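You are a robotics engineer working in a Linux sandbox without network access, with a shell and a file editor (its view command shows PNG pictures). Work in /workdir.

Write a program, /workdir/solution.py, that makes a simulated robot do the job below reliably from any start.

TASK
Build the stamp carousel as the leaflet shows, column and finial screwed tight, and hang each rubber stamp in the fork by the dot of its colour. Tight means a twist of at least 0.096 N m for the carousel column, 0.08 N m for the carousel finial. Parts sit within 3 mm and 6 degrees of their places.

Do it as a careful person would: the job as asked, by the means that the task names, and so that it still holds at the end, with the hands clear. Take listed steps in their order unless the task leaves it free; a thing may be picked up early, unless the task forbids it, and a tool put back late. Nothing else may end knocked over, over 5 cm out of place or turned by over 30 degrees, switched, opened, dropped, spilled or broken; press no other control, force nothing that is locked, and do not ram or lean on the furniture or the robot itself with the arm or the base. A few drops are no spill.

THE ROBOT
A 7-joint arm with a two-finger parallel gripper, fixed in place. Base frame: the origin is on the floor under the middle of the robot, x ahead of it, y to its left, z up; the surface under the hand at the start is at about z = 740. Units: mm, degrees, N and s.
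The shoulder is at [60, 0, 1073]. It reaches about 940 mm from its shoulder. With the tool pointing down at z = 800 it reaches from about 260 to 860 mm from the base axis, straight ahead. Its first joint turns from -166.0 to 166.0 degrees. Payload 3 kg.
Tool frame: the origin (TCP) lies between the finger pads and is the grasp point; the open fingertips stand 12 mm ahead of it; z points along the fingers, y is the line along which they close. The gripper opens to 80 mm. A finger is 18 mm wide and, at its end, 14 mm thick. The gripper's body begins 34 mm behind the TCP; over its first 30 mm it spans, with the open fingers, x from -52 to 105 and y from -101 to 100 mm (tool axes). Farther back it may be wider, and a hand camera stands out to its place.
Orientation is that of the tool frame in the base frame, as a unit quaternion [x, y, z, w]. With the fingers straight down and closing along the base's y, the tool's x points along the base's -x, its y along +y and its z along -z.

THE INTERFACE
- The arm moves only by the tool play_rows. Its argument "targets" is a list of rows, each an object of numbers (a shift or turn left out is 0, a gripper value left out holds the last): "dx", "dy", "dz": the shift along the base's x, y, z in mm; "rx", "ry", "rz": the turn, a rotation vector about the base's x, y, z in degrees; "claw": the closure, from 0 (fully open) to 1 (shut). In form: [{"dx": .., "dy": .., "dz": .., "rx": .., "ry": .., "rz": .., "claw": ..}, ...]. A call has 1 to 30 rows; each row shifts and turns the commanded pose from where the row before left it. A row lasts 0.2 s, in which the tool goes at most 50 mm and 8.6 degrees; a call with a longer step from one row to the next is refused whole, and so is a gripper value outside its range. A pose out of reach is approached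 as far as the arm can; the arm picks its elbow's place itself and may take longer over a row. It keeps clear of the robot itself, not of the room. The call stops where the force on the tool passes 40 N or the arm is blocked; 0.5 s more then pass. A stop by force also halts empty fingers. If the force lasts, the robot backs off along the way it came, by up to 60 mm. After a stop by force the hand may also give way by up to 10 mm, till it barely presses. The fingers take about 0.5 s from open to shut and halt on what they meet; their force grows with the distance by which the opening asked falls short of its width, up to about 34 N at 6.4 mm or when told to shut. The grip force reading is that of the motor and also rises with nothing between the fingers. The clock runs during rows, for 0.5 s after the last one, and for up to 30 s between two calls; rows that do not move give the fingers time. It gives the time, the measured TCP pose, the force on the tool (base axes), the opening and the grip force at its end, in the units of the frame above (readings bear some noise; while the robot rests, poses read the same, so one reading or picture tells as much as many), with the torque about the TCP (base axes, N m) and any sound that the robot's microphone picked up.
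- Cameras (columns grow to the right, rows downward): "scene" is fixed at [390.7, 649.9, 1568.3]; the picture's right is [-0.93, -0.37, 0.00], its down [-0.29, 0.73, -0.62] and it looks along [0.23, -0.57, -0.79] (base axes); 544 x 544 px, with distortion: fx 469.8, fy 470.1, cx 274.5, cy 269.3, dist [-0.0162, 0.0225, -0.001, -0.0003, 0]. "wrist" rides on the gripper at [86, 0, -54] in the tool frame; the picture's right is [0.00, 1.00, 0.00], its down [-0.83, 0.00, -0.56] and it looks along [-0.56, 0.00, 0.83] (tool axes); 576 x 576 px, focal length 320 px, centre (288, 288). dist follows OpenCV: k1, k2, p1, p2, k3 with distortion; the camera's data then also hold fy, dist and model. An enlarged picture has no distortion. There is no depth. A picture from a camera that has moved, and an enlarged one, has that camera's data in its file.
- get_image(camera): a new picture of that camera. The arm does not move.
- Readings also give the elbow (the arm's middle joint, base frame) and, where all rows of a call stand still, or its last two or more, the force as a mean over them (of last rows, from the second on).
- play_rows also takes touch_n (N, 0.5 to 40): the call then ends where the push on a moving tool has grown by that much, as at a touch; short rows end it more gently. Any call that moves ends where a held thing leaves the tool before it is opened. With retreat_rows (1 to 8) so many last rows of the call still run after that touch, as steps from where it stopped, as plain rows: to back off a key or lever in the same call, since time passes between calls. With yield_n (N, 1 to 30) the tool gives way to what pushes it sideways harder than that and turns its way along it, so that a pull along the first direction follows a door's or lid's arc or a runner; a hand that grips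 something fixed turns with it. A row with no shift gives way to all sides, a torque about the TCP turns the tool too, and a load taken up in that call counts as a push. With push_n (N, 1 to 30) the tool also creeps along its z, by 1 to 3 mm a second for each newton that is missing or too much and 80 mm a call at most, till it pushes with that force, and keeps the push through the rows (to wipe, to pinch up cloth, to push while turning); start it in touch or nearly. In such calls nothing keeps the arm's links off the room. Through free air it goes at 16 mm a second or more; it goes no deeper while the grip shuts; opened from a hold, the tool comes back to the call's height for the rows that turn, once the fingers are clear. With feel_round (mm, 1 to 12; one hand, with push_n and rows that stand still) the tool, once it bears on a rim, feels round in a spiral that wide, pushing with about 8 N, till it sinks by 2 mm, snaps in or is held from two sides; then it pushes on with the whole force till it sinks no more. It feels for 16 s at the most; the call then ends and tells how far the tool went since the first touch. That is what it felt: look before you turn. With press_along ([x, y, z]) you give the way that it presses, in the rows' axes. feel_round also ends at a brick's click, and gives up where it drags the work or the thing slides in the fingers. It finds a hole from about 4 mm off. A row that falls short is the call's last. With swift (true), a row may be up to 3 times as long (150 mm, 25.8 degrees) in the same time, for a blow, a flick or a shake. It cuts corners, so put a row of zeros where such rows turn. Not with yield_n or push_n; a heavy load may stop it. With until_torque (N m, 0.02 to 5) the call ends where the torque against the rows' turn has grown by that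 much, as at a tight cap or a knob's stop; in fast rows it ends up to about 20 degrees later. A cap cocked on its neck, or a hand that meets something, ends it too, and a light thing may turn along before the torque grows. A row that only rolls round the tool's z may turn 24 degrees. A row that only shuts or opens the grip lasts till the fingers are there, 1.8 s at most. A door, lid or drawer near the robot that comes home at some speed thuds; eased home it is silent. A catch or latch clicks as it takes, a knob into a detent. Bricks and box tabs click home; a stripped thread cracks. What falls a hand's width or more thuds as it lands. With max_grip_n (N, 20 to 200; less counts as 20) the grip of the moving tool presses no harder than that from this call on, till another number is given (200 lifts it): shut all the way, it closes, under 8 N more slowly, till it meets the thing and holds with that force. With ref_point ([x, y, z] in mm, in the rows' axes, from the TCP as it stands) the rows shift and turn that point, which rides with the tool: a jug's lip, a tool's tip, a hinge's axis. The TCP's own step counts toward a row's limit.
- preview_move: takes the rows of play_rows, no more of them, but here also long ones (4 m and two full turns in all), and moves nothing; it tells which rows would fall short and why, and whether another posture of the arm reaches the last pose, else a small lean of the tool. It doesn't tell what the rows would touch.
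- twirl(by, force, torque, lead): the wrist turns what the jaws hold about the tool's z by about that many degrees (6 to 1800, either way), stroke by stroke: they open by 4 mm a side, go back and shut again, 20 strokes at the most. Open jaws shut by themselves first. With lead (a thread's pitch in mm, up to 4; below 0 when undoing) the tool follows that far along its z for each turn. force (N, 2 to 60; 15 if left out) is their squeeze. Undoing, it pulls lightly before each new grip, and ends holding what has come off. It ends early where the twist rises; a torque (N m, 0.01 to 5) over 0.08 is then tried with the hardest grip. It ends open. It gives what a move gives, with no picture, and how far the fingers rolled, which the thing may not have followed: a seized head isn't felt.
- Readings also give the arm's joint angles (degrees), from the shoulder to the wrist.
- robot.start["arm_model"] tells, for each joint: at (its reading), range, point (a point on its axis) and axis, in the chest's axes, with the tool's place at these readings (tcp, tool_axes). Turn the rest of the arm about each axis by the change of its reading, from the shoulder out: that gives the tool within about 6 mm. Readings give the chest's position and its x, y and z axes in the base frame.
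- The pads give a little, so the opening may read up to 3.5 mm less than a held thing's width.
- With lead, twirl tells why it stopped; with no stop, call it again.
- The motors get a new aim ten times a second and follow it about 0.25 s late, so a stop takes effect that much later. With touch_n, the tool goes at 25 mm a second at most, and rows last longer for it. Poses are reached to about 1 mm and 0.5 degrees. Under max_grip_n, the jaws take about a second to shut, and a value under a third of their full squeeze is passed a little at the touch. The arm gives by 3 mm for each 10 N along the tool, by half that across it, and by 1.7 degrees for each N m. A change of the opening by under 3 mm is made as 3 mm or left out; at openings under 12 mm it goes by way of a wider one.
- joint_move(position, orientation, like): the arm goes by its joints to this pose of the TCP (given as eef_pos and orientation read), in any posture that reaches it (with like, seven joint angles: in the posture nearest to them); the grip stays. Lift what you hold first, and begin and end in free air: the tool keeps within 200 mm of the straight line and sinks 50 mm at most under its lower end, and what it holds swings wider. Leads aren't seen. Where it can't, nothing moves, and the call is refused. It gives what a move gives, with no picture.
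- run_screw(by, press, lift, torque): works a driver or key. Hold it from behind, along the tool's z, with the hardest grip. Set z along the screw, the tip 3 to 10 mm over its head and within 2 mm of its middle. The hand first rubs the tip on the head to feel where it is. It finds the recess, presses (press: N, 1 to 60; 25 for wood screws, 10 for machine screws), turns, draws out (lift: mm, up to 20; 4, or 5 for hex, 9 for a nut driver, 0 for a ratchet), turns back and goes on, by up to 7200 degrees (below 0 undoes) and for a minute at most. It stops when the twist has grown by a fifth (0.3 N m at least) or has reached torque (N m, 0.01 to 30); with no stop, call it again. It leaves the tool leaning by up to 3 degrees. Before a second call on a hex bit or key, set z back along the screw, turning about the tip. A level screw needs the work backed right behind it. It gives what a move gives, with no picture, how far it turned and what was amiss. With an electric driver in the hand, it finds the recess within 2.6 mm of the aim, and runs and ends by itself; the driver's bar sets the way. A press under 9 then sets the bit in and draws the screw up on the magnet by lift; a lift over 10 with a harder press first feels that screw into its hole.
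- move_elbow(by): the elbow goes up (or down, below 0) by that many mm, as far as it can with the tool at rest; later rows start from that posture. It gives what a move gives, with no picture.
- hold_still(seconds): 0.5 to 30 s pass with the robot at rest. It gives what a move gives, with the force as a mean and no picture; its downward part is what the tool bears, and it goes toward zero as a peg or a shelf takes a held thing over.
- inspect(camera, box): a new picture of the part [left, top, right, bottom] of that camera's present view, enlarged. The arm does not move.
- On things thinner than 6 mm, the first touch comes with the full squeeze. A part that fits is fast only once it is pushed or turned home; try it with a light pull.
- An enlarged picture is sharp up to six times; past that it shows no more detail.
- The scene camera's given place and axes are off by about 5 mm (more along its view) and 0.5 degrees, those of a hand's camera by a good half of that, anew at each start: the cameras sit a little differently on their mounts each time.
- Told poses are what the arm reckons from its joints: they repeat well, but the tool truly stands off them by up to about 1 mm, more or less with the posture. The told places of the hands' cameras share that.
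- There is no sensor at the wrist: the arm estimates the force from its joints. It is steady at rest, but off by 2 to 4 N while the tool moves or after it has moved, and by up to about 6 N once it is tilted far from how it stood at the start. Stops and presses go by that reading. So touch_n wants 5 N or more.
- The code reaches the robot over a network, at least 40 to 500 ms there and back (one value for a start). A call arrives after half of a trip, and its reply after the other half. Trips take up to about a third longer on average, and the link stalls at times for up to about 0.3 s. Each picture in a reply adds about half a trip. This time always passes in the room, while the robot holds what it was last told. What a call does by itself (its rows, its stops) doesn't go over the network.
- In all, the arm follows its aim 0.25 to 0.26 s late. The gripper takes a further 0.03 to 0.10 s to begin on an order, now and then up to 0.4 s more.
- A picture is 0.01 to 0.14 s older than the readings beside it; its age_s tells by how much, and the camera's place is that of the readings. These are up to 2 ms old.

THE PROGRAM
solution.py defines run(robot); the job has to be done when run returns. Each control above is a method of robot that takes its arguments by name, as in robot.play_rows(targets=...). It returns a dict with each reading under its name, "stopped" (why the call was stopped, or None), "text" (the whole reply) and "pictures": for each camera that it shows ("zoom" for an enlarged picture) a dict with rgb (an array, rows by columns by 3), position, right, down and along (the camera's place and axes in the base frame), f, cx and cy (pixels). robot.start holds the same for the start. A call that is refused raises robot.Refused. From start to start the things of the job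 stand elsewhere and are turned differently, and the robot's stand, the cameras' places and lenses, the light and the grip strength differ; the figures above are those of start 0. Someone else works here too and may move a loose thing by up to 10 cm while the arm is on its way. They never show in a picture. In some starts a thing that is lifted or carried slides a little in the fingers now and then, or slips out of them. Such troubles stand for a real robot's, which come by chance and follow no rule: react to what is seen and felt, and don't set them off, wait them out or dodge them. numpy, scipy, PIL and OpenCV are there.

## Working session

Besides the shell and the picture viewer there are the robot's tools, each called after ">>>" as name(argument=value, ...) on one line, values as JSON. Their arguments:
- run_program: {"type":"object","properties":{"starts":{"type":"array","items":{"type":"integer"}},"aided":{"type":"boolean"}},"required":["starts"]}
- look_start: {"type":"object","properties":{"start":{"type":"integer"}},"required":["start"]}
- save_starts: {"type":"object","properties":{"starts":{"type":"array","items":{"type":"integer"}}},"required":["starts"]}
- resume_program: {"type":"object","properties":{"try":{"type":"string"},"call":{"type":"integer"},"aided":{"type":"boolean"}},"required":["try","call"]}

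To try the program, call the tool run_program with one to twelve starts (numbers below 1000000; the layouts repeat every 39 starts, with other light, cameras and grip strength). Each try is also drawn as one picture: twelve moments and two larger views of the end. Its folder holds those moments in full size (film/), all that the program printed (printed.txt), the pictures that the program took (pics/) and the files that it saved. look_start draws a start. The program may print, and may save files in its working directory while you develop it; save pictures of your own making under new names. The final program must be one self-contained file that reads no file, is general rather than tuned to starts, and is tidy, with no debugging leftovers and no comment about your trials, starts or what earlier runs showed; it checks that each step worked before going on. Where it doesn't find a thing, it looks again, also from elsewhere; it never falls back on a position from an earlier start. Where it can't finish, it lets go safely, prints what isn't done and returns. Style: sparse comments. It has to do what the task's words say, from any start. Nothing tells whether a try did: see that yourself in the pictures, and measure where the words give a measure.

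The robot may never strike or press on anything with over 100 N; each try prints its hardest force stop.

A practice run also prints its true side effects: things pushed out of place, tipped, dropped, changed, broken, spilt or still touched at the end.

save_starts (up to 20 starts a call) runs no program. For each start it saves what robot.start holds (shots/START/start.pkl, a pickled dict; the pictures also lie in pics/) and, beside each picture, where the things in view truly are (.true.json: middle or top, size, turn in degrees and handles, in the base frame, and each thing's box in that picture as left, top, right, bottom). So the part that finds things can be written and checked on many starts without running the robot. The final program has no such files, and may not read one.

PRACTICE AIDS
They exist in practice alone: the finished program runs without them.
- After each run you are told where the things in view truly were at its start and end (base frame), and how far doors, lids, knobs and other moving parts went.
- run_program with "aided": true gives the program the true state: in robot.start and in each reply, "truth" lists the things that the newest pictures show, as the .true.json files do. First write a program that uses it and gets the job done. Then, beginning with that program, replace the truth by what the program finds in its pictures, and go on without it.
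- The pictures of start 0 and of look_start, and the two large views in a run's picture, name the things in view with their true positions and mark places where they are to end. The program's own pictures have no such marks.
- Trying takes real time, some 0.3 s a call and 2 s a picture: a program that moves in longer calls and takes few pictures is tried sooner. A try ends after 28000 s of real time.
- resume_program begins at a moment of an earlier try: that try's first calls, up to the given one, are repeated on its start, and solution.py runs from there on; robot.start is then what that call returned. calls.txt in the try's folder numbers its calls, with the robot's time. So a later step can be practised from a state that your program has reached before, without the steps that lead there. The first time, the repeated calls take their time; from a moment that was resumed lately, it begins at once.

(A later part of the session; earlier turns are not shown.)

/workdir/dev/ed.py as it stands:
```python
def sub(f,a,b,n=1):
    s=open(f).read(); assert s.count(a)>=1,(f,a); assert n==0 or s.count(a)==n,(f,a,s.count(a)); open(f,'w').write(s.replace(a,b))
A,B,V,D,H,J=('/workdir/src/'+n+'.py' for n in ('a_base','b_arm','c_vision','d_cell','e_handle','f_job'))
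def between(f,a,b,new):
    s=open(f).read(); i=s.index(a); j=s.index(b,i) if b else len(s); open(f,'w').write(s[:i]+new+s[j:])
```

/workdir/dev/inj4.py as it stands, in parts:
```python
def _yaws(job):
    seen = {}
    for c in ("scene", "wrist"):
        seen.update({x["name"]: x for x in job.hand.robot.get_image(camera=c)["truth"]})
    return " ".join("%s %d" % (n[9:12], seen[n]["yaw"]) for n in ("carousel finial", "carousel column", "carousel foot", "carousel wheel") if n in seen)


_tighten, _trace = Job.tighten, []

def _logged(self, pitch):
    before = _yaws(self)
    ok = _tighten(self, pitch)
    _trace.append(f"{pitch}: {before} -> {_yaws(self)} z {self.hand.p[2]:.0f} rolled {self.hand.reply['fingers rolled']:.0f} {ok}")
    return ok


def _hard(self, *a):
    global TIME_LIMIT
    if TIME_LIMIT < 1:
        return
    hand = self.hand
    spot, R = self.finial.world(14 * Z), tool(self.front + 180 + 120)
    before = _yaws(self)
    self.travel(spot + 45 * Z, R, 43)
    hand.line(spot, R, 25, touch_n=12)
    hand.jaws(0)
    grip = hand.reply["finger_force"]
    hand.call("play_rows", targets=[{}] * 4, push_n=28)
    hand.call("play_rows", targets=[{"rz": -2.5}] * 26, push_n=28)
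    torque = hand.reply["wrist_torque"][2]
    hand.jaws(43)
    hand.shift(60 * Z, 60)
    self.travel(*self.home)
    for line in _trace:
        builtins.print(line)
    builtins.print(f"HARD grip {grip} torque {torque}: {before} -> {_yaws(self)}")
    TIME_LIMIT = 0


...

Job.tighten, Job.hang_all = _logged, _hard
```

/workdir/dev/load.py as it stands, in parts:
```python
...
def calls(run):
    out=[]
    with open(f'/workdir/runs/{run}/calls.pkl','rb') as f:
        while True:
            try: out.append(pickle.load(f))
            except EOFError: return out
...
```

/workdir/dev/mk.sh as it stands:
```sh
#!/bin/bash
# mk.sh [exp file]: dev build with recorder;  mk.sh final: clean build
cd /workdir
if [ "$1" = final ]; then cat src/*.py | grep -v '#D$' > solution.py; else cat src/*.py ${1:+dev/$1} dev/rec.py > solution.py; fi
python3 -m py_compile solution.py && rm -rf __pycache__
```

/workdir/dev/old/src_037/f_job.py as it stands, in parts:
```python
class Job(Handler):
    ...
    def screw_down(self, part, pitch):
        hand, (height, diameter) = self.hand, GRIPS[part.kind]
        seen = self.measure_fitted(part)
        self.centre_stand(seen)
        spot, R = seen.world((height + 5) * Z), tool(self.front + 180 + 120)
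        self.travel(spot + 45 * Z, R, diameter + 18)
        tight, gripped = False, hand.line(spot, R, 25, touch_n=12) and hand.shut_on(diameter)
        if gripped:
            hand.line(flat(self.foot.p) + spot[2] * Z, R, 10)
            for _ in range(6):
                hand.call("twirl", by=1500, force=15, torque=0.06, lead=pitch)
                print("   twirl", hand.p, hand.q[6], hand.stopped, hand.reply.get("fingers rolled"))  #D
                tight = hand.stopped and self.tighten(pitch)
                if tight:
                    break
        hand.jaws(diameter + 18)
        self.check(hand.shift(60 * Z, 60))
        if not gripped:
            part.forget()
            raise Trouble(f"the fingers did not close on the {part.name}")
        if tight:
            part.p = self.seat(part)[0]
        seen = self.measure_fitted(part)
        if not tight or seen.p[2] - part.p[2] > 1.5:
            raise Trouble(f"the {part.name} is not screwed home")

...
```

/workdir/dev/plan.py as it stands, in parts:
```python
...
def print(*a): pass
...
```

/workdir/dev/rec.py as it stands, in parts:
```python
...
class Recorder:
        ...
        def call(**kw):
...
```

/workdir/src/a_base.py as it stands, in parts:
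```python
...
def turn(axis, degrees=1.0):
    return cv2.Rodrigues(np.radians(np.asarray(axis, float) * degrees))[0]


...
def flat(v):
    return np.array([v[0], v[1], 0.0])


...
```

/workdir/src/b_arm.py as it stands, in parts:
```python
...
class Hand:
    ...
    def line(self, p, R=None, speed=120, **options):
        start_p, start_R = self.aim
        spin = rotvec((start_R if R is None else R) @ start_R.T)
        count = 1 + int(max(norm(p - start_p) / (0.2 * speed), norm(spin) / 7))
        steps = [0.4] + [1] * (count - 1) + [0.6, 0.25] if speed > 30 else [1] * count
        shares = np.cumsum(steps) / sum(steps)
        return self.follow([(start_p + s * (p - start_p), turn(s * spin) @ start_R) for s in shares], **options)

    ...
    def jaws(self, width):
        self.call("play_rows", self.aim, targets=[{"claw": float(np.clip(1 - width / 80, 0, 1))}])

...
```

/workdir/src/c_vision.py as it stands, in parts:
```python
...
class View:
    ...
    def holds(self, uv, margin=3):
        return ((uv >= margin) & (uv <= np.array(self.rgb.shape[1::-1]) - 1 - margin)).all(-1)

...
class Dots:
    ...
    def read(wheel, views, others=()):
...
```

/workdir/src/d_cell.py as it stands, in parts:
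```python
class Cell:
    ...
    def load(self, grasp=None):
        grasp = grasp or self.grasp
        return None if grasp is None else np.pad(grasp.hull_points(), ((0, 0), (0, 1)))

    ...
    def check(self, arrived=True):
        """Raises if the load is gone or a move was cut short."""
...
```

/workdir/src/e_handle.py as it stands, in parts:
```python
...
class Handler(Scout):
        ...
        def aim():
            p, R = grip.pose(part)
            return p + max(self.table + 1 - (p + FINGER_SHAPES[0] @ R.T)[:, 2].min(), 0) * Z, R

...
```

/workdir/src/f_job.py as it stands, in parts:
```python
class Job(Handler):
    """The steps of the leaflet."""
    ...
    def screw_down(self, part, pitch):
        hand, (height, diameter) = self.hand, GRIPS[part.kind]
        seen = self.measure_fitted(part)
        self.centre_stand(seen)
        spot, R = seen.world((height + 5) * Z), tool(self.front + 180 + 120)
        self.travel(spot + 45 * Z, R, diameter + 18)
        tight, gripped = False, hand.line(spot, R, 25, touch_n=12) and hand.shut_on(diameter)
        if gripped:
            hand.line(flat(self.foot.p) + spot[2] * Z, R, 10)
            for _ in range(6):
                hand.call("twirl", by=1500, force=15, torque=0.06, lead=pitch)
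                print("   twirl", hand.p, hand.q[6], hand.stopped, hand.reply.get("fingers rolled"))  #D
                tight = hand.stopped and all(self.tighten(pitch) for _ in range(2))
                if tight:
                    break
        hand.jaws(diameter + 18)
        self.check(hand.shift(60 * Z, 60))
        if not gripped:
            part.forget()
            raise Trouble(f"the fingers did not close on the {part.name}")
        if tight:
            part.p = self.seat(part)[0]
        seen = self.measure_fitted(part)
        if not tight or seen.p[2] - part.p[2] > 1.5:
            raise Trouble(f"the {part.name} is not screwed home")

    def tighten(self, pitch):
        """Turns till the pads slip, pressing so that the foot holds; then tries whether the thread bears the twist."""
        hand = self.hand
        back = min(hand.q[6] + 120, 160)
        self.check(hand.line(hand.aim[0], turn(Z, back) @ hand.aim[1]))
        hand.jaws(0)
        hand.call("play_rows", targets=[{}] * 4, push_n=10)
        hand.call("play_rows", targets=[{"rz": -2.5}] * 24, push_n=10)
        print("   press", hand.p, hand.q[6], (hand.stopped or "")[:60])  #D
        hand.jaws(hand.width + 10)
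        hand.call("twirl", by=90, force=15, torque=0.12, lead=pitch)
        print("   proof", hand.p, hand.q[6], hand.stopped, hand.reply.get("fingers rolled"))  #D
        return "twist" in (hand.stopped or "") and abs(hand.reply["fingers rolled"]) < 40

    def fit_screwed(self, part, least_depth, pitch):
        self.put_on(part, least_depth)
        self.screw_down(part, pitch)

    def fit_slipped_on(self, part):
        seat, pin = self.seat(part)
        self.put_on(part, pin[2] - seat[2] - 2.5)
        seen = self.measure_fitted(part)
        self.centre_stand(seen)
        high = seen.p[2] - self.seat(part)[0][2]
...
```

>>> run_program(starts=[12,58,38,42,113,48], aided=true)

```text
start 12: the program ran to its end; ended at 1215 s after 503 calls; force stops 1, the hardest at 40 N; side effects: none; picture: runs/043_start12/film.png
truly, at the start (base frame, mm): carousel wheel middle [676.0, 472.0, 755.0], turned 80.0 degrees; brass collar middle [537.0, 56.0, 744.0], turned 23.0 degrees; red rubber stamp middle [608.0, -195.0, 776.0], turned -72.0 degrees; orange rubber stamp middle [706.0, -159.0, 776.0], turned 119.0 degrees; yellow rubber stamp middle [632.0, 39.0, 776.0], turned 140.0 degrees; green rubber stamp middle [703.0, 43.0, 776.0], turned -56.0 degrees; blue rubber stamp middle [625.0, -32.0, 776.0], turned -178.0 degrees; purple rubber stamp middle [732.0, -70.0, 776.0], turned 147.0 degrees; pink rubber stamp middle [541.0, -200.0, 776.0], turned 144.0 degrees; brown rubber stamp middle [632.0, -325.0, 776.0], turned -85.0 degrees; black rubber stamp middle [752.0, -230.0, 776.0], turned -130.0 degrees; white rubber stamp middle [481.0, -28.0, 776.0], turned -49.0 degrees; carousel column middle [480.0, 193.0, 757.0], turned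 145.0 degrees; carousel finial middle [638.0, 278.0, 755.0], turned 139.0 degrees; carousel foot middle [660.0, 150.0, 761.0], turned -90.0 degrees
truly, at the end (base frame, mm): carousel wheel middle [660.0, 149.0, 883.0], turned -10.0 degrees; brass collar middle [660.0, 150.0, 903.0], turned -136.0 degrees; red rubber stamp middle [608.0, -195.0, 776.0], turned -72.0 degrees; orange rubber stamp middle [706.0, -159.0, 776.0], turned 119.0 degrees; yellow rubber stamp middle [392.0, -225.0, 776.0], turned 110.0 degrees; green rubber stamp middle [389.0, 228.0, 776.0], turned 75.0 degrees; blue rubber stamp middle [625.0, -32.0, 776.0], turned -178.0 degrees; purple rubber stamp middle [732.0, -70.0, 776.0], turned 147.0 degrees; pink rubber stamp middle [541.0, -200.0, 776.0], turned 144.0 degrees; brown rubber stamp middle [632.0, -325.0, 776.0], turned -85.0 degrees; black rubber stamp middle [752.0, -230.0, 776.0], turned -130.0 degrees; white rubber stamp middle [481.0, -28.0, 776.0], turned -49.0 degrees; carousel column middle [660.0, 149.0, 843.0], turned -12.0 degrees; carousel finial middle [660.0, 149.0, 923.0], turned -91.0 degrees; carousel foot middle [660.0, 149.0, 761.0], turned -91.0 degrees
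[69] Trying again: the foot has been moved
1.25: fin 139 col 11 foo -90 whe 80 -> fin 139 col -7 foo -90 whe 80 z 892 rolled 2 True
1.25: fin 139 col -7 foo -90 whe 80 -> fin 139 col -8 foo -91 whe 80 z 891 rolled 2 True
1.0: fin -72 col -8 foo -91 whe -6 -> fin -91 col -12 foo -91 whe -10 z 918 rolled 2 True
1.0: fin -91 col -12 foo -91 whe -10 -> fin -90 col -12 foo -91 whe -10 z 915 rolled 1 True
HARD grip 19.9 torque -0.04: fin -90 col -12 foo -91 whe -10 -> fin -91 col -12 foo -91 whe -10
[503] cpu 37 calls 503

start 58: the program ran to its end; ended at 1086 s after 476 calls; force stops 0; side effects: none; picture: runs/043_start58/film.png
truly, at the start (base frame, mm): carousel wheel middle [275.0, 820.0, 755.0], turned -110.0 degrees; brass collar middle [450.0, 595.0, 744.0], turned 56.0 degrees; red rubber stamp middle [798.0, 325.0, 776.0], turned -82.0 degrees; orange rubber stamp middle [736.0, 376.0, 776.0], turned 99.0 degrees; yellow rubber stamp middle [440.0, 402.0, 776.0], turned 8.0 degrees; green rubber stamp middle [614.0, 326.0, 776.0], turned -5.0 degrees; blue rubber stamp middle [509.0, 361.0, 776.0], turned -42.0 degrees; purple rubber stamp middle [645.0, 472.0, 776.0], turned 122.0 degrees; pink rubber stamp middle [517.0, 181.0, 776.0], turned -83.0 degrees; brown rubber stamp middle [668.0, 371.0, 776.0], turned 134.0 degrees; black rubber stamp middle [695.0, 304.0, 776.0], turned -5.0 degrees; white rubber stamp middle [638.0, 263.0, 776.0], turned -156.0 degrees; carousel column middle [213.0, 533.0, 757.0], turned 148.0 degrees; carousel finial middle [209.0, 645.0, 755.0], turned 157.0 degrees; carousel foot middle [502.0, 502.0, 761.0], turned -45.0 degrees
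truly, at the end (base frame, mm): carousel wheel middle [492.0, 515.0, 883.0], turned 13.0 degrees; brass collar middle [492.0, 515.0, 903.0], turned 68.0 degrees; red rubber stamp middle [798.0, 325.0, 776.0], turned -82.0 degrees; orange rubber stamp middle [736.0, 376.0, 776.0], turned 99.0 degrees; yellow rubber stamp middle [274.0, 338.0, 776.0], turned -90.0 degrees; green rubber stamp middle [614.0, 326.0, 776.0], turned -5.0 degrees; blue rubber stamp middle [388.0, 227.0, 776.0], turned -10.0 degrees; purple rubber stamp middle [759.0, 170.0, 776.0], turned -30.0 degrees; pink rubber stamp middle [517.0, 181.0, 776.0], turned -83.0 degrees; brown rubber stamp middle [668.0, 371.0, 776.0], turned 134.0 degrees; black rubber stamp middle [695.0, 304.0, 776.0], turned -5.0 degrees; white rubber stamp middle [638.0, 263.0, 776.0], turned -156.0 degrees; carousel column middle [492.0, 515.0, 843.0], turned -28.0 degrees; carousel finial middle [492.0, 515.0, 923.0], turned 107.0 degrees; carousel foot middle [492.0, 515.0, 761.0], turned -61.0 degrees
1.25: fin 157 col -6 foo -44 whe -110 -> fin 157 col -11 foo -44 whe -110 z 890 rolled 2 True
1.25: fin 157 col -11 foo -44 whe -110 -> fin 157 col -11 foo -44 whe -110 z 889 rolled 2 True
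1.0: fin 141 col -11 foo -44 whe 30 -> fin 127 col -11 foo -44 whe 30 z 919 rolled 18 True
1.0: fin 127 col -11 foo -44 whe 30 -> fin 123 foo -47 whe 27 z 914 rolled 2 True
HARD grip 21.2 torque 0.3: fin 123 foo -47 whe 27 -> fin 107 col -28 foo -61 whe 13
[476] cpu 34 calls 476

start 38: the program ran to its end; ended at 1074 s after 447 calls; force stops 1, the hardest at 40 N; side effects: none; picture: runs/043_start38/film.png
truly, at the start (base frame, mm): carousel wheel middle [313.0, 783.0, 755.0], turned -58.0 degrees; brass collar middle [494.0, 716.0, 744.0], turned 147.0 degrees; red rubber stamp middle [705.0, 259.0, 776.0], turned -67.0 degrees; orange rubber stamp middle [689.0, 497.0, 776.0], turned -15.0 degrees; yellow rubber stamp middle [621.0, 470.0, 776.0], turned 106.0 degrees; green rubber stamp middle [577.0, 269.0, 776.0], turned -42.0 degrees; blue rubber stamp middle [679.0, 401.0, 776.0], turned 103.0 degrees; purple rubber stamp middle [625.0, 311.0, 776.0], turned -79.0 degrees; pink rubber stamp middle [527.0, 112.0, 776.0], turned 4.0 degrees; brown rubber stamp middle [662.0, 175.0, 776.0], turned -26.0 degrees; black rubber stamp middle [766.0, 350.0, 776.0], turned 24.0 degrees; white rubber stamp middle [438.0, 232.0, 776.0], turned -152.0 degrees; carousel column middle [358.0, 412.0, 757.0], turned 55.0 degrees; carousel finial middle [200.0, 538.0, 755.0], turned 147.0 degrees; carousel foot middle [502.0, 502.0, 761.0], turned -45.0 degrees
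truly, at the end (base frame, mm): carousel wheel middle [500.0, 503.0, 883.0], turned 90.0 degrees; brass collar middle [500.0, 503.0, 903.0], turned 71.0 degrees; red rubber stamp middle [705.0, 259.0, 776.0], turned -67.0 degrees; orange rubber stamp middle [689.0, 497.0, 776.0], turned -15.0 degrees; yellow rubber stamp middle [275.0, 338.0, 776.0], turned -110.0 degrees; green rubber stamp middle [577.0, 269.0, 776.0], turned -42.0 degrees; blue rubber stamp middle [679.0, 401.0, 776.0], turned 103.0 degrees; purple rubber stamp middle [625.0, 311.0, 776.0], turned -79.0 degrees; pink rubber stamp middle [527.0, 112.0, 776.0], turned 4.0 degrees; brown rubber stamp middle [662.0, 175.0, 776.0], turned -26.0 degrees; black rubber stamp middle [766.0, 350.0, 776.0], turned 24.0 degrees; white rubber stamp middle [438.0, 232.0, 776.0], turned -152.0 degrees; carousel column middle [500.0, 503.0, 843.0], turned -13.0 degrees; carousel finial middle [500.0, 503.0, 923.0], turned 120.0 degrees; carousel foot middle [500.0, 503.0, 761.0], turned -48.0 degrees
[226] Trying again: the fingers did not close on the wheel
1.25: fin 147 col -2 foo -45 whe -58 -> fin 147 col -12 foo -47 whe -58 z 891 rolled 18 True
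1.25: fin 147 col -12 foo -47 whe -58 -> fin 147 col -12 foo -47 whe -58 z 888 rolled 1 True
1.0: fin 135 col -12 foo -47 whe 90 -> fin 121 col -12 foo -47 whe 90 z 918 rolled 0 True
1.0: fin 121 col -12 foo -47 whe 90 -> fin 122 col -13 foo -48 whe 90 z 914 rolled 1 True
HARD grip 21.8 torque 0.01: fin 122 col -13 foo -48 whe 90 -> fin 120 col -13 foo -48 whe 90
[447] cpu 34 calls 447

start 42: the program ran to its end; ended at 1220 s after 501 calls; force stops 0; side effects: none; picture: runs/043_start42/film.png
truly, at the start (base frame, mm): carousel wheel middle [727.0, 525.0, 755.0], turned -5.0 degrees; brass collar middle [759.0, 231.0, 744.0], turned 161.0 degrees; red rubber stamp middle [585.0, -101.0, 776.0], turned -108.0 degrees; orange rubber stamp middle [650.0, -80.0, 776.0], turned -70.0 degrees; yellow rubber stamp middle [544.0, 170.0, 776.0], turned -144.0 degrees; green rubber stamp middle [501.0, 66.0, 776.0], turned 58.0 degrees; blue rubber stamp middle [665.0, 85.0, 776.0], turned -114.0 degrees; purple rubber stamp middle [761.0, 80.0, 776.0], turned -119.0 degrees; pink rubber stamp middle [441.0, -50.0, 776.0], turned 6.0 degrees; brown rubber stamp middle [669.0, -213.0, 776.0], turned -29.0 degrees; black rubber stamp middle [727.0, -158.0, 776.0], turned -101.0 degrees; white rubber stamp middle [575.0, 58.0, 776.0], turned 108.0 degrees; carousel column middle [484.0, 301.0, 757.0], turned -178.0 degrees; carousel finial middle [545.0, 490.0, 755.0], turned -18.0 degrees
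truly, at the end (base frame, mm): carousel wheel middle [660.0, 201.0, 883.0], turned 52.0 degrees; brass collar middle [660.0, 202.0, 903.0], turned 149.0 degrees; red rubber stamp middle [585.0, -101.0, 776.0], turned -108.0 degrees; orange rubber stamp middle [650.0, -80.0, 776.0], turned -70.0 degrees; yellow rubber stamp middle [389.0, 291.0, 776.0], turned -5.0 degrees; green rubber stamp middle [501.0, 66.0, 776.0], turned 58.0 degrees; blue rubber stamp middle [700.0, -20.0, 776.0], turned 45.0 degrees; purple rubber stamp middle [521.0, -240.0, 776.0], turned -70.0 degrees; pink rubber stamp middle [441.0, -50.0, 776.0], turned 6.0 degrees; brown rubber stamp middle [669.0, -213.0, 776.0], turned -29.0 degrees; black rubber stamp middle [727.0, -158.0, 776.0], turned -101.0 degrees; white rubber stamp middle [575.0, 58.0, 776.0], turned 108.0 degrees; carousel column middle [660.0, 202.0, 843.0], turned -27.0 degrees; carousel finial middle [660.0, 202.0, 923.0], turned -143.0 degrees
1.25: fin -18 col -1 foo -90 whe -5 -> fin -18 col -24 foo -90 whe -5 z 893 rolled 1 True
1.25: fin -18 col -24 foo -90 whe -5 -> fin -18 col -24 foo -90 whe -5 z 892 rolled 0 True
1.0: fin -121 foo -91 whe 54 -> fin -139 foo -91 whe 54 z 921 rolled 2 True
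1.0: fin -139 foo -91 whe 54 -> fin -139 foo -93 whe 52 z 918 rolled 1 True
HARD grip 43.4 torque 0.97: fin -139 foo -93 whe 52 -> fin -143 col -27 whe 52
[501] cpu 35 calls 501

start 113: the program ran to its end; ended at 984 s after 392 calls; force stops 0; side effects: none; picture: runs/043_start113/film.png
truly, at the start (base frame, mm): carousel wheel middle [651.0, 530.0, 755.0], turned -145.0 degrees; brass collar middle [390.0, 461.0, 744.0], turned 98.0 degrees; red rubber stamp middle [577.0, -99.0, 776.0], turned -133.0 degrees; orange rubber stamp middle [688.0, -62.0, 776.0], turned -86.0 degrees; yellow rubber stamp middle [489.0, 103.0, 776.0], turned 55.0 degrees; green rubber stamp middle [516.0, 4.0, 776.0], turned -15.0 degrees; blue rubber stamp middle [714.0, 152.0, 776.0], turned 115.0 degrees; purple rubber stamp middle [759.0, 69.0, 776.0], turned -121.0 degrees; pink rubber stamp middle [596.0, -40.0, 776.0], turned -31.0 degrees; brown rubber stamp middle [462.0, -219.0, 776.0], turned 173.0 degrees; black rubber stamp middle [639.0, -214.0, 776.0], turned -159.0 degrees; white rubber stamp middle [398.0, 48.0, 776.0], turned -113.0 degrees; carousel column middle [384.0, 301.0, 757.0], turned 95.0 degrees; carousel finial middle [404.0, 515.0, 755.0], turned 140.0 degrees; carousel foot middle [610.0, 200.0, 761.0], turned -90.0 degrees
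truly, at the end (base frame, mm): carousel wheel middle [611.0, 206.0, 883.0], turned -10.0 degrees; brass collar middle [611.0, 206.0, 903.0], turned 75.0 degrees; red rubber stamp middle [577.0, -99.0, 776.0], turned -133.0 degrees; orange rubber stamp middle [688.0, -62.0, 776.0], turned -86.0 degrees; yellow rubber stamp middle [489.0, 103.0, 776.0], turned 55.0 degrees; green rubber stamp middle [516.0, 4.0, 776.0], turned -15.0 degrees; blue rubber stamp middle [780.0, -29.0, 776.0], turned -36.0 degrees; purple rubber stamp middle [759.0, 69.0, 776.0], turned -121.0 degrees; pink rubber stamp middle [596.0, -40.0, 776.0], turned -31.0 degrees; brown rubber stamp middle [462.0, -219.0, 776.0], turned 173.0 degrees; black rubber stamp middle [639.0, -214.0, 776.0], turned -159.0 degrees; white rubber stamp middle [398.0, 48.0, 776.0], turned -113.0 degrees; carousel column middle [611.0, 207.0, 843.0], turned -13.0 degrees; carousel finial middle [611.0, 207.0, 923.0], turned 166.0 degrees; carousel foot middle [611.0, 207.0, 761.0], turned -101.0 degrees
1.25: fin 140 col 13 foo -90 whe -145 -> fin 140 col 2 foo -90 whe -145 z 893 rolled 2 True
1.25: fin 140 col 2 foo -90 whe -145 -> fin 140 col 5 foo -91 whe -145 z 893 rolled 1 True
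1.0: fin -165 col 5 foo -91 whe 6 -> fin 175 foo -91 whe -2 z 920 rolled 2 True
1.0: fin 175 foo -91 whe -2 -> fin 164 foo -101 whe -12 z 920 rolled 1 True
HARD grip 45.0 torque 0.08: fin 164 foo -101 whe -12 -> fin 166 col -13 foo -101 whe -10
[392] cpu 29 calls 392

start 48: the program ran to its end; ended at 1229 s after 438 calls; force stops 0; side effects: none; picture: runs/043_start48/film.png
truly, at the start (base frame, mm): carousel wheel middle [826.0, 175.0, 755.0], turned 44.0 degrees; brass collar middle [636.0, 162.0, 744.0], turned 148.0 degrees; red rubber stamp middle [534.0, -462.0, 776.0], turned -138.0 degrees; orange rubber stamp middle [732.0, -269.0, 776.0], turned 83.0 degrees; yellow rubber stamp middle [411.0, -355.0, 776.0], turned 41.0 degrees; green rubber stamp middle [582.0, -343.0, 776.0], turned -144.0 degrees; blue rubber stamp middle [718.0, -326.0, 776.0], turned -87.0 degrees; purple rubber stamp middle [783.0, -327.0, 776.0], turned 136.0 degrees; pink rubber stamp middle [462.0, -411.0, 776.0], turned 17.0 degrees; brown rubber stamp middle [593.0, -491.0, 776.0], turned -65.0 degrees; black rubber stamp middle [701.0, -504.0, 776.0], turned 175.0 degrees; white rubber stamp middle [519.0, -314.0, 776.0], turned -21.0 degrees; carousel column middle [506.0, -62.0, 757.0], turned 172.0 degrees; carousel finial middle [445.0, -3.0, 755.0], turned -6.0 degrees; carousel foot middle [610.0, -200.0, 761.0], turned -90.0 degrees
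truly, at the end (base frame, mm): carousel wheel middle [613.0, -196.0, 883.0], turned -35.0 degrees; brass collar middle [613.0, -196.0, 903.0], turned -16.0 degrees; red rubber stamp middle [534.0, -462.0, 776.0], turned -138.0 degrees; orange rubber stamp middle [779.0, -28.0, 776.0], turned 15.0 degrees; yellow rubber stamp middle [411.0, -355.0, 776.0], turned 41.0 degrees; green rubber stamp middle [388.0, -549.0, 776.0], turned -130.0 degrees; blue rubber stamp middle [718.0, -326.0, 776.0], turned -87.0 degrees; purple rubber stamp middle [783.0, -327.0, 776.0], turned 136.0 degrees; pink rubber stamp middle [462.0, -411.0, 776.0], turned 17.0 degrees; brown rubber stamp middle [593.0, -491.0, 776.0], turned -65.0 degrees; black rubber stamp middle [701.0, -504.0, 776.0], turned 175.0 degrees; white rubber stamp middle [368.0, -255.0, 776.0], turned 150.0 degrees; carousel column middle [613.0, -196.0, 843.0], turned -42.0 degrees; carousel finial middle [613.0, -196.0, 923.0], turned -38.0 degrees; carousel foot middle [613.0, -196.0, 761.0], turned -96.0 degrees
1.25: fin -6 col -15 foo -90 whe 44 -> fin -6 col -36 foo -91 whe 44 z 893 rolled 2 True
1.25: fin -6 col -36 foo -91 whe 44 -> fin -6 col -36 foo -91 whe 44 z 892 rolled 1 True
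1.0: fin -12 col -36 foo -91 whe -30 -> fin -30 col -37 foo -91 whe -30 z 921 rolled 2 True
1.0: fin -30 col -37 foo -91 whe -30 -> fin -27 col -37 foo -92 whe -31 z 919 rolled 2 True
HARD grip 41.9 torque 0.37: fin -27 col -37 foo -92 whe -31 -> fin -38 col -42 foo -96 whe -35
[438] cpu 32 calls 438
```

```bash
cd /workdir && export OMP_NUM_THREADS=1 && python3 - <<'EOF'
exec(open('/workdir/dev/load.py').read())
for run in ('043_start12','043_start38'):
    C=calls(run)
    for i,(n,k,r) in enumerate(C):
        if isinstance(r,dict) and r.get('stopped') and 'force' in r['stopped'] and 'as much' not in r['stopped']: print(run,i,len(C),n,{a:b for a,b in k.items() if a!='targets'},r['eef_pos'],r['wrist_force'],r['stopped'][:100])
EOF
python3 - <<'EOF'
exec(open('dev/ed.py').read())
sub(J, "tight = hand.stopped and all(self.tighten(pitch) for _ in range(2))", "tight = hand.stopped and self.tighten(pitch)")
between(J, "    def tighten(self, pitch):", "    def fit_screwed(", '''    def tighten(self, pitch):
        """Turns a part to the end of its thread. Returns whether it bears the twist there."""
        hand, level = self.hand, self.hand.p[2]
        self.turn_firmly(level)
        hand.call("twirl", by=90, force=15, torque=0.12, lead=pitch)
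        print("   proof", hand.p, hand.q[6], hand.stopped, hand.reply.get("fingers rolled"))  #D
        bears = "twist" in (hand.stopped or "") and abs(hand.reply["fingers rolled"]) < 40
        return bears and self.turn_firmly(level)  # a twirl may ease the part back as it lets go

    def turn_firmly(self, level):
        """Turns on till the pads slip, pressing so that the foot holds. Returns whether the whole turn was made."""
        hand = self.hand
        back = min(hand.q[6] + 120, 160)
        self.check(hand.line(flat(hand.aim[0]) + level * Z, turn(Z, back) @ hand.aim[1]))
        hand.jaws(0)
        hand.call("play_rows", targets=[{}] * 4, push_n=10)
        roll = hand.q[6]
        hand.call("play_rows", targets=[{"rz": -2.5}] * 20, push_n=10)
        print("   press", hand.p, hand.q[6] - roll, (hand.stopped or "")[:60])  #D
        hand.jaws(hand.width + 10)
        return hand.q[6] - roll > 40

''')
s=open('dev/inj4.py').read()
s=s.replace("_tighten, _trace = Job.tighten, []","_tighten, _trace = Job.turn_firmly, []").replace("Job.tighten, Job.hang_all","Job.turn_firmly, Job.hang_all")
s=s.replace('''f"{pitch}: {before} -> {_yaws(self)} z {self.hand.p[2]:.0f} rolled {self.hand.reply['fingers rolled']:.0f} {ok}"''','''f"{before} -> {_yaws(self)} z {self.hand.p[2]:.0f} {ok}"''').replace(', "carousel wheel")',')')
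s=s.replace("push_n=28","push_n=20")
open('dev/inj4.py','w').write(s)
EOF
grep -n -A12 'def check' src/e_handle.py src/d_cell.py; dev/mk.sh inj4.py; grep -h 'foot has been\|close on the wheel' runs/043*/log.txt
```

```text
043_start12 498 504 play_rows {'push_n': 28} [660.2, 148.3, 910.3] [0.4, -1.5, 1.4] stopped in row 9: the force on the tool passed its limit at 40 N (the readings are from after the st
043_start38 442 448 play_rows {'push_n': 28} [501.8, 501.4, 909.2] [-0.1, -0.9, -1.5] stopped in row 11: the force on the tool passed its limit at 40 N (the readings are from after the s
src/d_cell.py:202:    def check(self, arrived=True):
src/d_cell.py-203-        """Raises if the load is gone or a move was cut short."""
src/d_cell.py-204-        if self.held and self.hand.width < 3:
src/d_cell.py-205-            lost, self.held, self.grasp = self.held, None, None
src/d_cell.py-206-            lost.forget(self.hand.p)
src/d_cell.py-207-            raise Trouble(f"the {lost.name} slipped out of the fingers")
src/d_cell.py-208-        if not arrived:
src/d_cell.py-209-            raise Trouble(f"a move was cut short: {self.hand.stopped or 'it fell short'}")
src/d_cell.py-210-
src/d_cell.py-211-
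src/d_cell.py-212-class Scout(Cell):
src/d_cell.py-213-    """Takes pictures and keeps track of where the parts are."""
src/d_cell.py-214-
[69] Trying again: the foot has been moved
[226] Trying again: the fingers did not close on the wheel
```

>>> run_program(starts=[12,58,113,48,122,81], aided=true)

```text
start 12: the program ran to its end; ended at 1049 s after 429 calls; force stops 0; side effects: none; picture: runs/044_start12/film.png
truly, at the start (base frame, mm): carousel wheel middle [676.0, 472.0, 755.0], turned 80.0 degrees; brass collar middle [537.0, 56.0, 744.0], turned 23.0 degrees; red rubber stamp middle [608.0, -195.0, 776.0], turned -72.0 degrees; orange rubber stamp middle [706.0, -159.0, 776.0], turned 119.0 degrees; yellow rubber stamp middle [632.0, 39.0, 776.0], turned 140.0 degrees; green rubber stamp middle [703.0, 43.0, 776.0], turned -56.0 degrees; blue rubber stamp middle [625.0, -32.0, 776.0], turned -178.0 degrees; purple rubber stamp middle [732.0, -70.0, 776.0], turned 147.0 degrees; pink rubber stamp middle [541.0, -200.0, 776.0], turned 144.0 degrees; brown rubber stamp middle [632.0, -325.0, 776.0], turned -85.0 degrees; black rubber stamp middle [752.0, -230.0, 776.0], turned -130.0 degrees; white rubber stamp middle [481.0, -28.0, 776.0], turned -49.0 degrees; carousel column middle [480.0, 193.0, 757.0], turned 145.0 degrees; carousel finial middle [638.0, 278.0, 755.0], turned 139.0 degrees; carousel foot middle [660.0, 150.0, 761.0], turned -90.0 degrees
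truly, at the end (base frame, mm): carousel wheel middle [659.0, 157.0, 883.0], turned -14.0 degrees; brass collar middle [660.0, 157.0, 903.0], turned 116.0 degrees; red rubber stamp middle [608.0, -195.0, 776.0], turned -72.0 degrees; orange rubber stamp middle [706.0, -159.0, 776.0], turned 119.0 degrees; yellow rubber stamp middle [392.0, -224.0, 776.0], turned 110.0 degrees; green rubber stamp middle [389.0, 227.0, 776.0], turned 39.0 degrees; blue rubber stamp middle [625.0, -32.0, 776.0], turned -178.0 degrees; purple rubber stamp middle [732.0, -70.0, 776.0], turned 147.0 degrees; pink rubber stamp middle [541.0, -200.0, 776.0], turned 144.0 degrees; brown rubber stamp middle [632.0, -325.0, 776.0], turned -85.0 degrees; black rubber stamp middle [752.0, -230.0, 776.0], turned -130.0 degrees; white rubber stamp middle [481.0, -28.0, 776.0], turned -49.0 degrees; carousel column middle [660.0, 157.0, 843.0], turned -34.0 degrees; carousel finial middle [660.0, 157.0, 923.0], turned -89.0 degrees; carousel foot middle [660.0, 157.0, 761.0], turned -100.0 degrees
fin 139 col -7 foo -90 -> fin 139 col -15 foo -90 z 892 True
fin 139 col -25 foo -91 -> fin 139 col -26 foo -92 z 891 True
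fin -61 col -26 foo -92 -> fin -81 col -26 foo -92 z 918 True
fin -81 col -26 foo -92 -> fin -81 col -26 foo -92 z 919 True
HARD grip 19.8 torque 0.21: fin -81 col -26 foo -92 -> fin -89 col -34 foo -100
[429] cpu 34 calls 429

start 58: the program ran to its end; ended at 1125 s after 478 calls; force stops 0; side effects: none; picture: runs/044_start58/film.png
truly, at the start (base frame, mm): carousel wheel middle [275.0, 820.0, 755.0], turned -110.0 degrees; brass collar middle [450.0, 595.0, 744.0], turned 56.0 degrees; red rubber stamp middle [798.0, 325.0, 776.0], turned -82.0 degrees; orange rubber stamp middle [736.0, 376.0, 776.0], turned 99.0 degrees; yellow rubber stamp middle [440.0, 402.0, 776.0], turned 8.0 degrees; green rubber stamp middle [614.0, 326.0, 776.0], turned -5.0 degrees; blue rubber stamp middle [509.0, 361.0, 776.0], turned -42.0 degrees; purple rubber stamp middle [645.0, 472.0, 776.0], turned 122.0 degrees; pink rubber stamp middle [517.0, 181.0, 776.0], turned -83.0 degrees; brown rubber stamp middle [668.0, 371.0, 776.0], turned 134.0 degrees; black rubber stamp middle [695.0, 304.0, 776.0], turned -5.0 degrees; white rubber stamp middle [638.0, 263.0, 776.0], turned -156.0 degrees; carousel column middle [213.0, 533.0, 757.0], turned 148.0 degrees; carousel finial middle [209.0, 645.0, 755.0], turned 157.0 degrees; carousel foot middle [502.0, 502.0, 761.0], turned -45.0 degrees
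truly, at the end (base frame, mm): carousel wheel middle [498.0, 507.0, 883.0], turned 21.0 degrees; brass collar middle [498.0, 508.0, 903.0], turned -120.0 degrees; red rubber stamp middle [798.0, 325.0, 776.0], turned -82.0 degrees; orange rubber stamp middle [736.0, 376.0, 776.0], turned 99.0 degrees; yellow rubber stamp middle [274.0, 337.0, 776.0], turned -110.0 degrees; green rubber stamp middle [614.0, 326.0, 776.0], turned -5.0 degrees; blue rubber stamp middle [389.0, 227.0, 776.0], turned -31.0 degrees; purple rubber stamp middle [759.0, 170.0, 776.0], turned -30.0 degrees; pink rubber stamp middle [517.0, 181.0, 776.0], turned -83.0 degrees; brown rubber stamp middle [668.0, 371.0, 776.0], turned 134.0 degrees; black rubber stamp middle [695.0, 304.0, 776.0], turned -5.0 degrees; white rubber stamp middle [638.0, 263.0, 776.0], turned -156.0 degrees; carousel column middle [498.0, 508.0, 843.0], turned -21.0 degrees; carousel finial middle [498.0, 508.0, 923.0], turned 128.0 degrees; carousel foot middle [498.0, 508.0, 761.0], turned -54.0 degrees
fin 157 col 10 foo -45 -> fin 157 col -7 foo -45 z 892 True
fin 157 col -10 foo -45 -> fin 157 col -12 foo -45 z 891 True
fin 153 col -13 foo -45 -> fin 137 col -13 foo -45 z 918 True
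fin 140 col -13 foo -45 -> fin 137 col -13 foo -45 z 915 True
HARD grip 21.1 torque 0.28: fin 137 col -13 foo -45 -> fin 128 col -21 foo -54
[478] cpu 35 calls 478

start 113: the program ran to its end; ended at 982 s after 410 calls; force stops 0; side effects: none; picture: runs/044_start113/film.png
truly, at the start (base frame, mm): carousel wheel middle [651.0, 530.0, 755.0], turned -145.0 degrees; brass collar middle [390.0, 461.0, 744.0], turned 98.0 degrees; red rubber stamp middle [577.0, -99.0, 776.0], turned -133.0 degrees; orange rubber stamp middle [688.0, -62.0, 776.0], turned -86.0 degrees; yellow rubber stamp middle [489.0, 103.0, 776.0], turned 55.0 degrees; green rubber stamp middle [516.0, 4.0, 776.0], turned -15.0 degrees; blue rubber stamp middle [714.0, 152.0, 776.0], turned 115.0 degrees; purple rubber stamp middle [759.0, 69.0, 776.0], turned -121.0 degrees; pink rubber stamp middle [596.0, -40.0, 776.0], turned -31.0 degrees; brown rubber stamp middle [462.0, -219.0, 776.0], turned 173.0 degrees; black rubber stamp middle [639.0, -214.0, 776.0], turned -159.0 degrees; white rubber stamp middle [398.0, 48.0, 776.0], turned -113.0 degrees; carousel column middle [384.0, 301.0, 757.0], turned 95.0 degrees; carousel finial middle [404.0, 515.0, 755.0], turned 140.0 degrees; carousel foot middle [610.0, 200.0, 761.0], turned -90.0 degrees
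truly, at the end (base frame, mm): carousel wheel middle [611.0, 211.0, 883.0], turned -7.0 degrees; brass collar middle [611.0, 211.0, 903.0], turned 76.0 degrees; red rubber stamp middle [577.0, -99.0, 776.0], turned -133.0 degrees; orange rubber stamp middle [688.0, -62.0, 776.0], turned -86.0 degrees; yellow rubber stamp middle [489.0, 103.0, 776.0], turned 55.0 degrees; green rubber stamp middle [516.0, 4.0, 776.0], turned -15.0 degrees; blue rubber stamp middle [780.0, -30.0, 776.0], turned -15.0 degrees; purple rubber stamp middle [759.0, 69.0, 776.0], turned -121.0 degrees; pink rubber stamp middle [596.0, -40.0, 776.0], turned -31.0 degrees; brown rubber stamp middle [462.0, -219.0, 776.0], turned 173.0 degrees; black rubber stamp middle [639.0, -214.0, 776.0], turned -159.0 degrees; white rubber stamp middle [398.0, 48.0, 776.0], turned -113.0 degrees; carousel column middle [611.0, 211.0, 843.0], turned -17.0 degrees; carousel finial middle [611.0, 211.0, 923.0], turned 161.0 degrees; carousel foot middle [611.0, 211.0, 761.0], turned -105.0 degrees
[190] Trying again: the fingers did not close on the wheel
fin 140 col 17 foo -90 -> fin 140 col -2 foo -90 z 892 True
fin 140 col 3 foo -90 -> fin 140 col -3 foo -91 z 892 True
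fin -171 col -3 foo -91 -> fin 175 col -3 foo -91 z 921 True
fin -179 col -3 foo -91 -> fin 175 col -3 foo -91 z 921 True
HARD grip 44.7 torque 0.57: fin 175 col -3 foo -91 -> fin 161 col -17 foo -105
[410] cpu 33 calls 410

start 48: the program ran to its end; ended at 945 s after 375 calls; force stops 0; side effects: none; picture: runs/044_start48/film.png
truly, at the start (base frame, mm): carousel wheel middle [826.0, 175.0, 755.0], turned 44.0 degrees; brass collar middle [636.0, 162.0, 744.0], turned 148.0 degrees; red rubber stamp middle [534.0, -462.0, 776.0], turned -138.0 degrees; orange rubber stamp middle [732.0, -269.0, 776.0], turned 83.0 degrees; yellow rubber stamp middle [411.0, -355.0, 776.0], turned 41.0 degrees; green rubber stamp middle [582.0, -343.0, 776.0], turned -144.0 degrees; blue rubber stamp middle [718.0, -326.0, 776.0], turned -87.0 degrees; purple rubber stamp middle [783.0, -327.0, 776.0], turned 136.0 degrees; pink rubber stamp middle [462.0, -411.0, 776.0], turned 17.0 degrees; brown rubber stamp middle [593.0, -491.0, 776.0], turned -65.0 degrees; black rubber stamp middle [701.0, -504.0, 776.0], turned 175.0 degrees; white rubber stamp middle [519.0, -314.0, 776.0], turned -21.0 degrees; carousel column middle [506.0, -62.0, 757.0], turned 172.0 degrees; carousel finial middle [445.0, -3.0, 755.0], turned -6.0 degrees; carousel foot middle [610.0, -200.0, 761.0], turned -90.0 degrees
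truly, at the end (base frame, mm): carousel wheel middle [613.0, -194.0, 883.0], turned -31.0 degrees; brass collar middle [613.0, -194.0, 903.0], turned -13.0 degrees; red rubber stamp middle [534.0, -462.0, 776.0], turned -138.0 degrees; orange rubber stamp middle [458.0, -599.0, 776.0], turned -65.0 degrees; yellow rubber stamp middle [411.0, -355.0, 776.0], turned 41.0 degrees; green rubber stamp middle [582.0, -343.0, 776.0], turned -144.0 degrees; blue rubber stamp middle [718.0, -326.0, 776.0], turned -87.0 degrees; purple rubber stamp middle [783.0, -327.0, 776.0], turned 136.0 degrees; pink rubber stamp middle [462.0, -411.0, 776.0], turned 17.0 degrees; brown rubber stamp middle [593.0, -491.0, 776.0], turned -65.0 degrees; black rubber stamp middle [701.0, -504.0, 776.0], turned 175.0 degrees; white rubber stamp middle [519.0, -314.0, 776.0], turned -21.0 degrees; carousel column middle [613.0, -194.0, 843.0], turned -43.0 degrees; carousel finial middle [613.0, -194.0, 923.0], turned -21.0 degrees; carousel foot middle [613.0, -194.0, 761.0], turned -98.0 degrees
fin -6 col -32 foo -90 -> fin -6 col -40 foo -95 z 894 True
fin -6 col -32 foo -95 -> fin -6 col -42 foo -97 z 893 True
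fin -6 col -42 foo -97 -> fin -20 col -42 foo -97 z 920 True
fin -16 col -42 foo -97 -> fin -20 col -42 foo -97 z 919 True
HARD grip 42.0 torque 0.5: fin -20 col -42 foo -97 -> fin -21 col -43 foo -98
[375] cpu 33 calls 375

start 122: the program ran to its end; ended at 1158 s after 407 calls; force stops 0; side effects: none; picture: runs/044_start122/film.png
truly, at the start (base frame, mm): carousel wheel middle [707.0, 421.0, 755.0], turned -157.0 degrees; brass collar middle [419.0, 150.0, 744.0], turned -72.0 degrees; red rubber stamp middle [694.0, -29.0, 776.0], turned 18.0 degrees; orange rubber stamp middle [839.0, -86.0, 776.0], turned -144.0 degrees; yellow rubber stamp middle [535.0, 77.0, 776.0], turned 82.0 degrees; green rubber stamp middle [729.0, 73.0, 776.0], turned -109.0 degrees; blue rubber stamp middle [600.0, 96.0, 776.0], turned 66.0 degrees; purple rubber stamp middle [814.0, 25.0, 776.0], turned -78.0 degrees; pink rubber stamp middle [634.0, -154.0, 776.0], turned 178.0 degrees; brown rubber stamp middle [607.0, -92.0, 776.0], turned -19.0 degrees; black rubber stamp middle [717.0, -146.0, 776.0], turned -178.0 degrees; white rubber stamp middle [639.0, 34.0, 776.0], turned 65.0 degrees; carousel column middle [459.0, 396.0, 757.0], turned 173.0 degrees; carousel finial middle [650.0, 616.0, 755.0], turned -50.0 degrees; carousel foot middle [660.0, 200.0, 761.0], turned -90.0 degrees
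truly, at the end (base frame, mm): carousel wheel middle [659.0, 201.0, 883.0], turned 10.0 degrees; brass collar middle [659.0, 201.0, 903.0], turned -78.0 degrees; red rubber stamp middle [694.0, -29.0, 776.0], turned 18.0 degrees; orange rubber stamp middle [839.0, -86.0, 776.0], turned -144.0 degrees; yellow rubber stamp middle [535.0, 77.0, 776.0], turned 82.0 degrees; green rubber stamp middle [453.0, -77.0, 776.0], turned -50.0 degrees; blue rubber stamp middle [390.0, 292.0, 776.0], turned 120.0 degrees; purple rubber stamp middle [814.0, 25.0, 776.0], turned -78.0 degrees; pink rubber stamp middle [634.0, -154.0, 776.0], turned 178.0 degrees; brown rubber stamp middle [607.0, -92.0, 776.0], turned -19.0 degrees; black rubber stamp middle [717.0, -146.0, 776.0], turned -178.0 degrees; white rubber stamp middle [639.0, 34.0, 776.0], turned 65.0 degrees; carousel column middle [659.0, 201.0, 843.0], turned -12.0 degrees; carousel finial middle [659.0, 201.0, 923.0], turned 108.0 degrees; carousel foot middle [659.0, 201.0, 761.0], turned -91.0 degrees
fin -50 col 4 foo -89 -> fin -50 col -3 foo -89 z 891 True
fin -50 col -3 foo -89 -> fin -50 col -5 foo -89 z 891 True
fin 134 col -5 foo -89 -> fin 110 foo -89 z 921 True
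fin 115 foo -90 -> fin 110 foo -90 z 917 True
fin 112 foo -90 -> fin 110 foo -90 z 914 True
HARD grip 19.9 torque 0.27: fin 110 foo -90 -> fin 108 col -12 foo -91
[407] cpu 31 calls 407

start 81: the program ran to its end; ended at 1069 s after 493 calls; force stops 0; side effects: none; picture: runs/044_start81/film.png
truly, at the start (base frame, mm): carousel wheel middle [727.0, 525.0, 755.0], turned -5.0 degrees; brass collar middle [759.0, 231.0, 744.0], turned 161.0 degrees; red rubber stamp middle [585.0, -101.0, 776.0], turned -108.0 degrees; orange rubber stamp middle [650.0, -80.0, 776.0], turned -70.0 degrees; yellow rubber stamp middle [544.0, 170.0, 776.0], turned -144.0 degrees; green rubber stamp middle [502.0, 66.0, 776.0], turned 58.0 degrees; blue rubber stamp middle [665.0, 85.0, 776.0], turned -114.0 degrees; purple rubber stamp middle [761.0, 80.0, 776.0], turned -119.0 degrees; pink rubber stamp middle [441.0, -50.0, 776.0], turned 6.0 degrees; brown rubber stamp middle [669.0, -213.0, 776.0], turned -29.0 degrees; black rubber stamp middle [727.0, -158.0, 776.0], turned -101.0 degrees; white rubber stamp middle [575.0, 58.0, 776.0], turned 108.0 degrees; carousel column middle [484.0, 300.0, 757.0], turned -178.0 degrees; carousel finial middle [545.0, 490.0, 755.0], turned -18.0 degrees; carousel foot middle [660.0, 200.0, 761.0], turned -90.0 degrees
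truly, at the end (base frame, mm): carousel wheel middle [658.0, 212.0, 883.0], turned 46.0 degrees; brass collar middle [658.0, 212.0, 903.0], turned 151.0 degrees; red rubber stamp middle [585.0, -101.0, 776.0], turned -108.0 degrees; orange rubber stamp middle [650.0, -80.0, 776.0], turned -70.0 degrees; yellow rubber stamp middle [363.0, 259.0, 776.0], turned -65.0 degrees; green rubber stamp middle [502.0, 66.0, 776.0], turned 58.0 degrees; blue rubber stamp middle [698.0, -21.0, 776.0], turned -90.0 degrees; purple rubber stamp middle [520.0, -240.0, 776.0], turned -90.0 degrees; pink rubber stamp middle [441.0, -50.0, 776.0], turned 6.0 degrees; brown rubber stamp middle [669.0, -213.0, 776.0], turned -29.0 degrees; black rubber stamp middle [727.0, -158.0, 776.0], turned -101.0 degrees; white rubber stamp middle [575.0, 58.0, 776.0], turned 108.0 degrees; carousel column middle [658.0, 212.0, 843.0], turned -36.0 degrees; carousel finial middle [658.0, 212.0, 923.0], turned -79.0 degrees; carousel foot middle [658.0, 212.0, 761.0], turned -103.0 degrees
[60] Trying again: the collar slipped out of the fingers
fin -18 col -9 foo -90 -> fin -18 col -27 foo -94 z 892 True
fin -18 col -27 foo -94 -> fin -18 col -27 foo -94 z 892 True
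fin -54 col -27 foo -94 -> fin -70 col -27 foo -94 z 920 True
fin -67 col -27 foo -94 -> fin -70 col -27 foo -94 z 920 True
HARD grip 42.7 torque 0.0: fin -70 col -27 foo -94 -> fin -79 col -36 foo -103
[493] cpu 34 calls 493
```

```bash
cd /workdir && grep -h 'twirl\|proof\|press' runs/044_start122/log.txt runs/044_start12/log.txt | cut -c1-150; echo; grep -h ' proof ' runs/03[3-6]_*/log.txt runs/04[34]_*/log.txt | awk '{print ($0 ~ /twist/ ? "twist" : "none"), ($NF>=40?"ge40":($NF>5?"5..40":"small"))}' | sort | uniq -c; grep ' proof ' runs/03[3-6]_*/log.txt runs/04[34]_*/log.txt | grep -v twist | cut -c1-120;  grep -h ' press ' runs/044_*/log.txt | awk '{printf "%.0f ", $NF}'
```

```text
[96]    twirl [660.4 199.5 896.8] -104.3 None 371.0
[97]    twirl [660.2 199.6 894.6] -93.6 None 432.0
[98]    twirl [659.3 199.8 892.6] -67.9 the twist at the wrist rose to the torque asked for 619.0
[104]    press [659.5 199.5 891.3] 45.89999999999999 
[108]    proof [659.4 199.7 891.3] -66.6 the twist at the wrist rose to the torque asked for 2.0
[114]    press [659.4 199.6 891.3] 45.400000000000006 
[350]    twirl [659.5 200.  926.5] 118.8 None 971.0
[351]    twirl [659.6 200.4 925.1] 118.7 None 900.0
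[352]    twirl [659.6 199.7 924.2] -19.8 the twist at the wrist rose to the torque asked for 236.0
[358]    press [659.6 198.3 920.7] 46.0 
[362]    proof [659.4 199.5 921. ] -46.4 the twist at the wrist rose to the torque asked for 60.0
[363]    twirl [659.4 199.5 921. ] -45.5 the twist at the wrist rose to the torque asked for 0.0
[369]    press [659.7 199.3 916.9] 47.099999999999994 
[373]    proof [659.5 199.2 917. ] -59.7 the twist at the wrist rose to the torque asked for 2.0
[379]    press [659.8 200.  914.1] 46.400000000000006 
[96]    twirl [659.9 150.1 894.5] 5.5 None 785.0
[97]    twirl [660.1 149.  892.3] 37.3 the twist at the wrist rose to the torque asked for 596.0
[103]    press [660.  150.7 891.6] 47.3 
[107]    proof [660.5 149.4 891.4] -33.5 the twist at the wrist rose to the torque asked for 22.0
[113]    press [659.8 148.3 891.2] 46.3 
[383]    twirl [659.7 149.3 924.6] 8.2 None 850.0
[384]    twirl [659.7 149.7 921.9] 118.4 None 1020.0
[385]    twirl [659.6 149.2 921.2] 37.7 the twist at the wrist rose to the torque asked for 244.0
[391]    press [659.4 148.7 917.8] 46.7 
[395]    proof [659.2 149.2 917.9] -60.9 the twist at the wrist rose to the torque asked for 1.0
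[401]    press [659.3 147.4 919.3] 46.3 

     14 twist 5..40
      1 twist ge40
     85 twist small
46 46 47 47 47 46 47 46 46 45 46 47 46 46 46 46 47 46 46 47 46 46 46 46 47 
```

```bash
cd /workdir && grep -n -A22 'def find_stand' src/*.py | cut -d- -f3- | cut -c1-130; grep -n -A20 'def look_at' src/d_cell.py | cut -d- -f2- | cut -c1-130
```

```text
src/d_cell.py:422:    def find_stand(self):
        """Measures where the axis of the stand is."""
        part = self.wheel if self.wheel.fitted else self.column if self.column.fitted else self.foot
        for span in (8, 24, 10):
            if self.foot.p is None or span == 10:
                self.seek_stand()
            seen = self.look_at(part, span, 1 if part is self.wheel else 0.1)
            if seen:
                return self.centre_stand(seen)
        raise Trouble("the stand is not to be seen")
394:    def look_at(self, part, span=6, tip=0.2):
        """The pose of a part of the stand, or None if it is not within `span` of its place."""
        points = {"wheel": ring(DOT_RADIUS + 10, 10), "column": ring(18, 50) + [COLUMN_LENGTH * Z]}.get(part.kind)
        views, trial = self.stand_views(part.world(points) if points else part.hull_points()), part.at(part.p)
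        above = [other for other in self.others(part, self.leaflet)
                 if other.middle[2] > part.middle[2] or (other.kind == "stamp" and other.fitted)]
        yaws = range(-15, 19, 3) if part is self.wheel else (0,)
        seek(trial, views, span, span / 6, [turn(Z, yaw) for yaw in yaws], others=above)
        adjust([(trial, views)], [3, 3, 4, tip, tip, 8], [4, 3, 2, 1.5, 1, 0.7, 0.6, 0.6], others=above)
        edge, _ = agreement(trial, views, above)
        print("   look", part.name, round(edge, 2), trial.p, trial.p - part.p, trial.R[:, 2])  #D
        if edge < (0.62 if part in (self.collar, self.finial) else 0.47):
            return None
        if part is self.wheel:
            self.dots.align(trial, views, above)
        return trial

    def seek_stand(self):
        """Looks all over the table for a stand that is not where it was."""
        part, floor = (self.wheel, self.wheel.p[2]) if self.wheel.fitted else (self.foot, self.table)
        for sideways in (0, 13):
```

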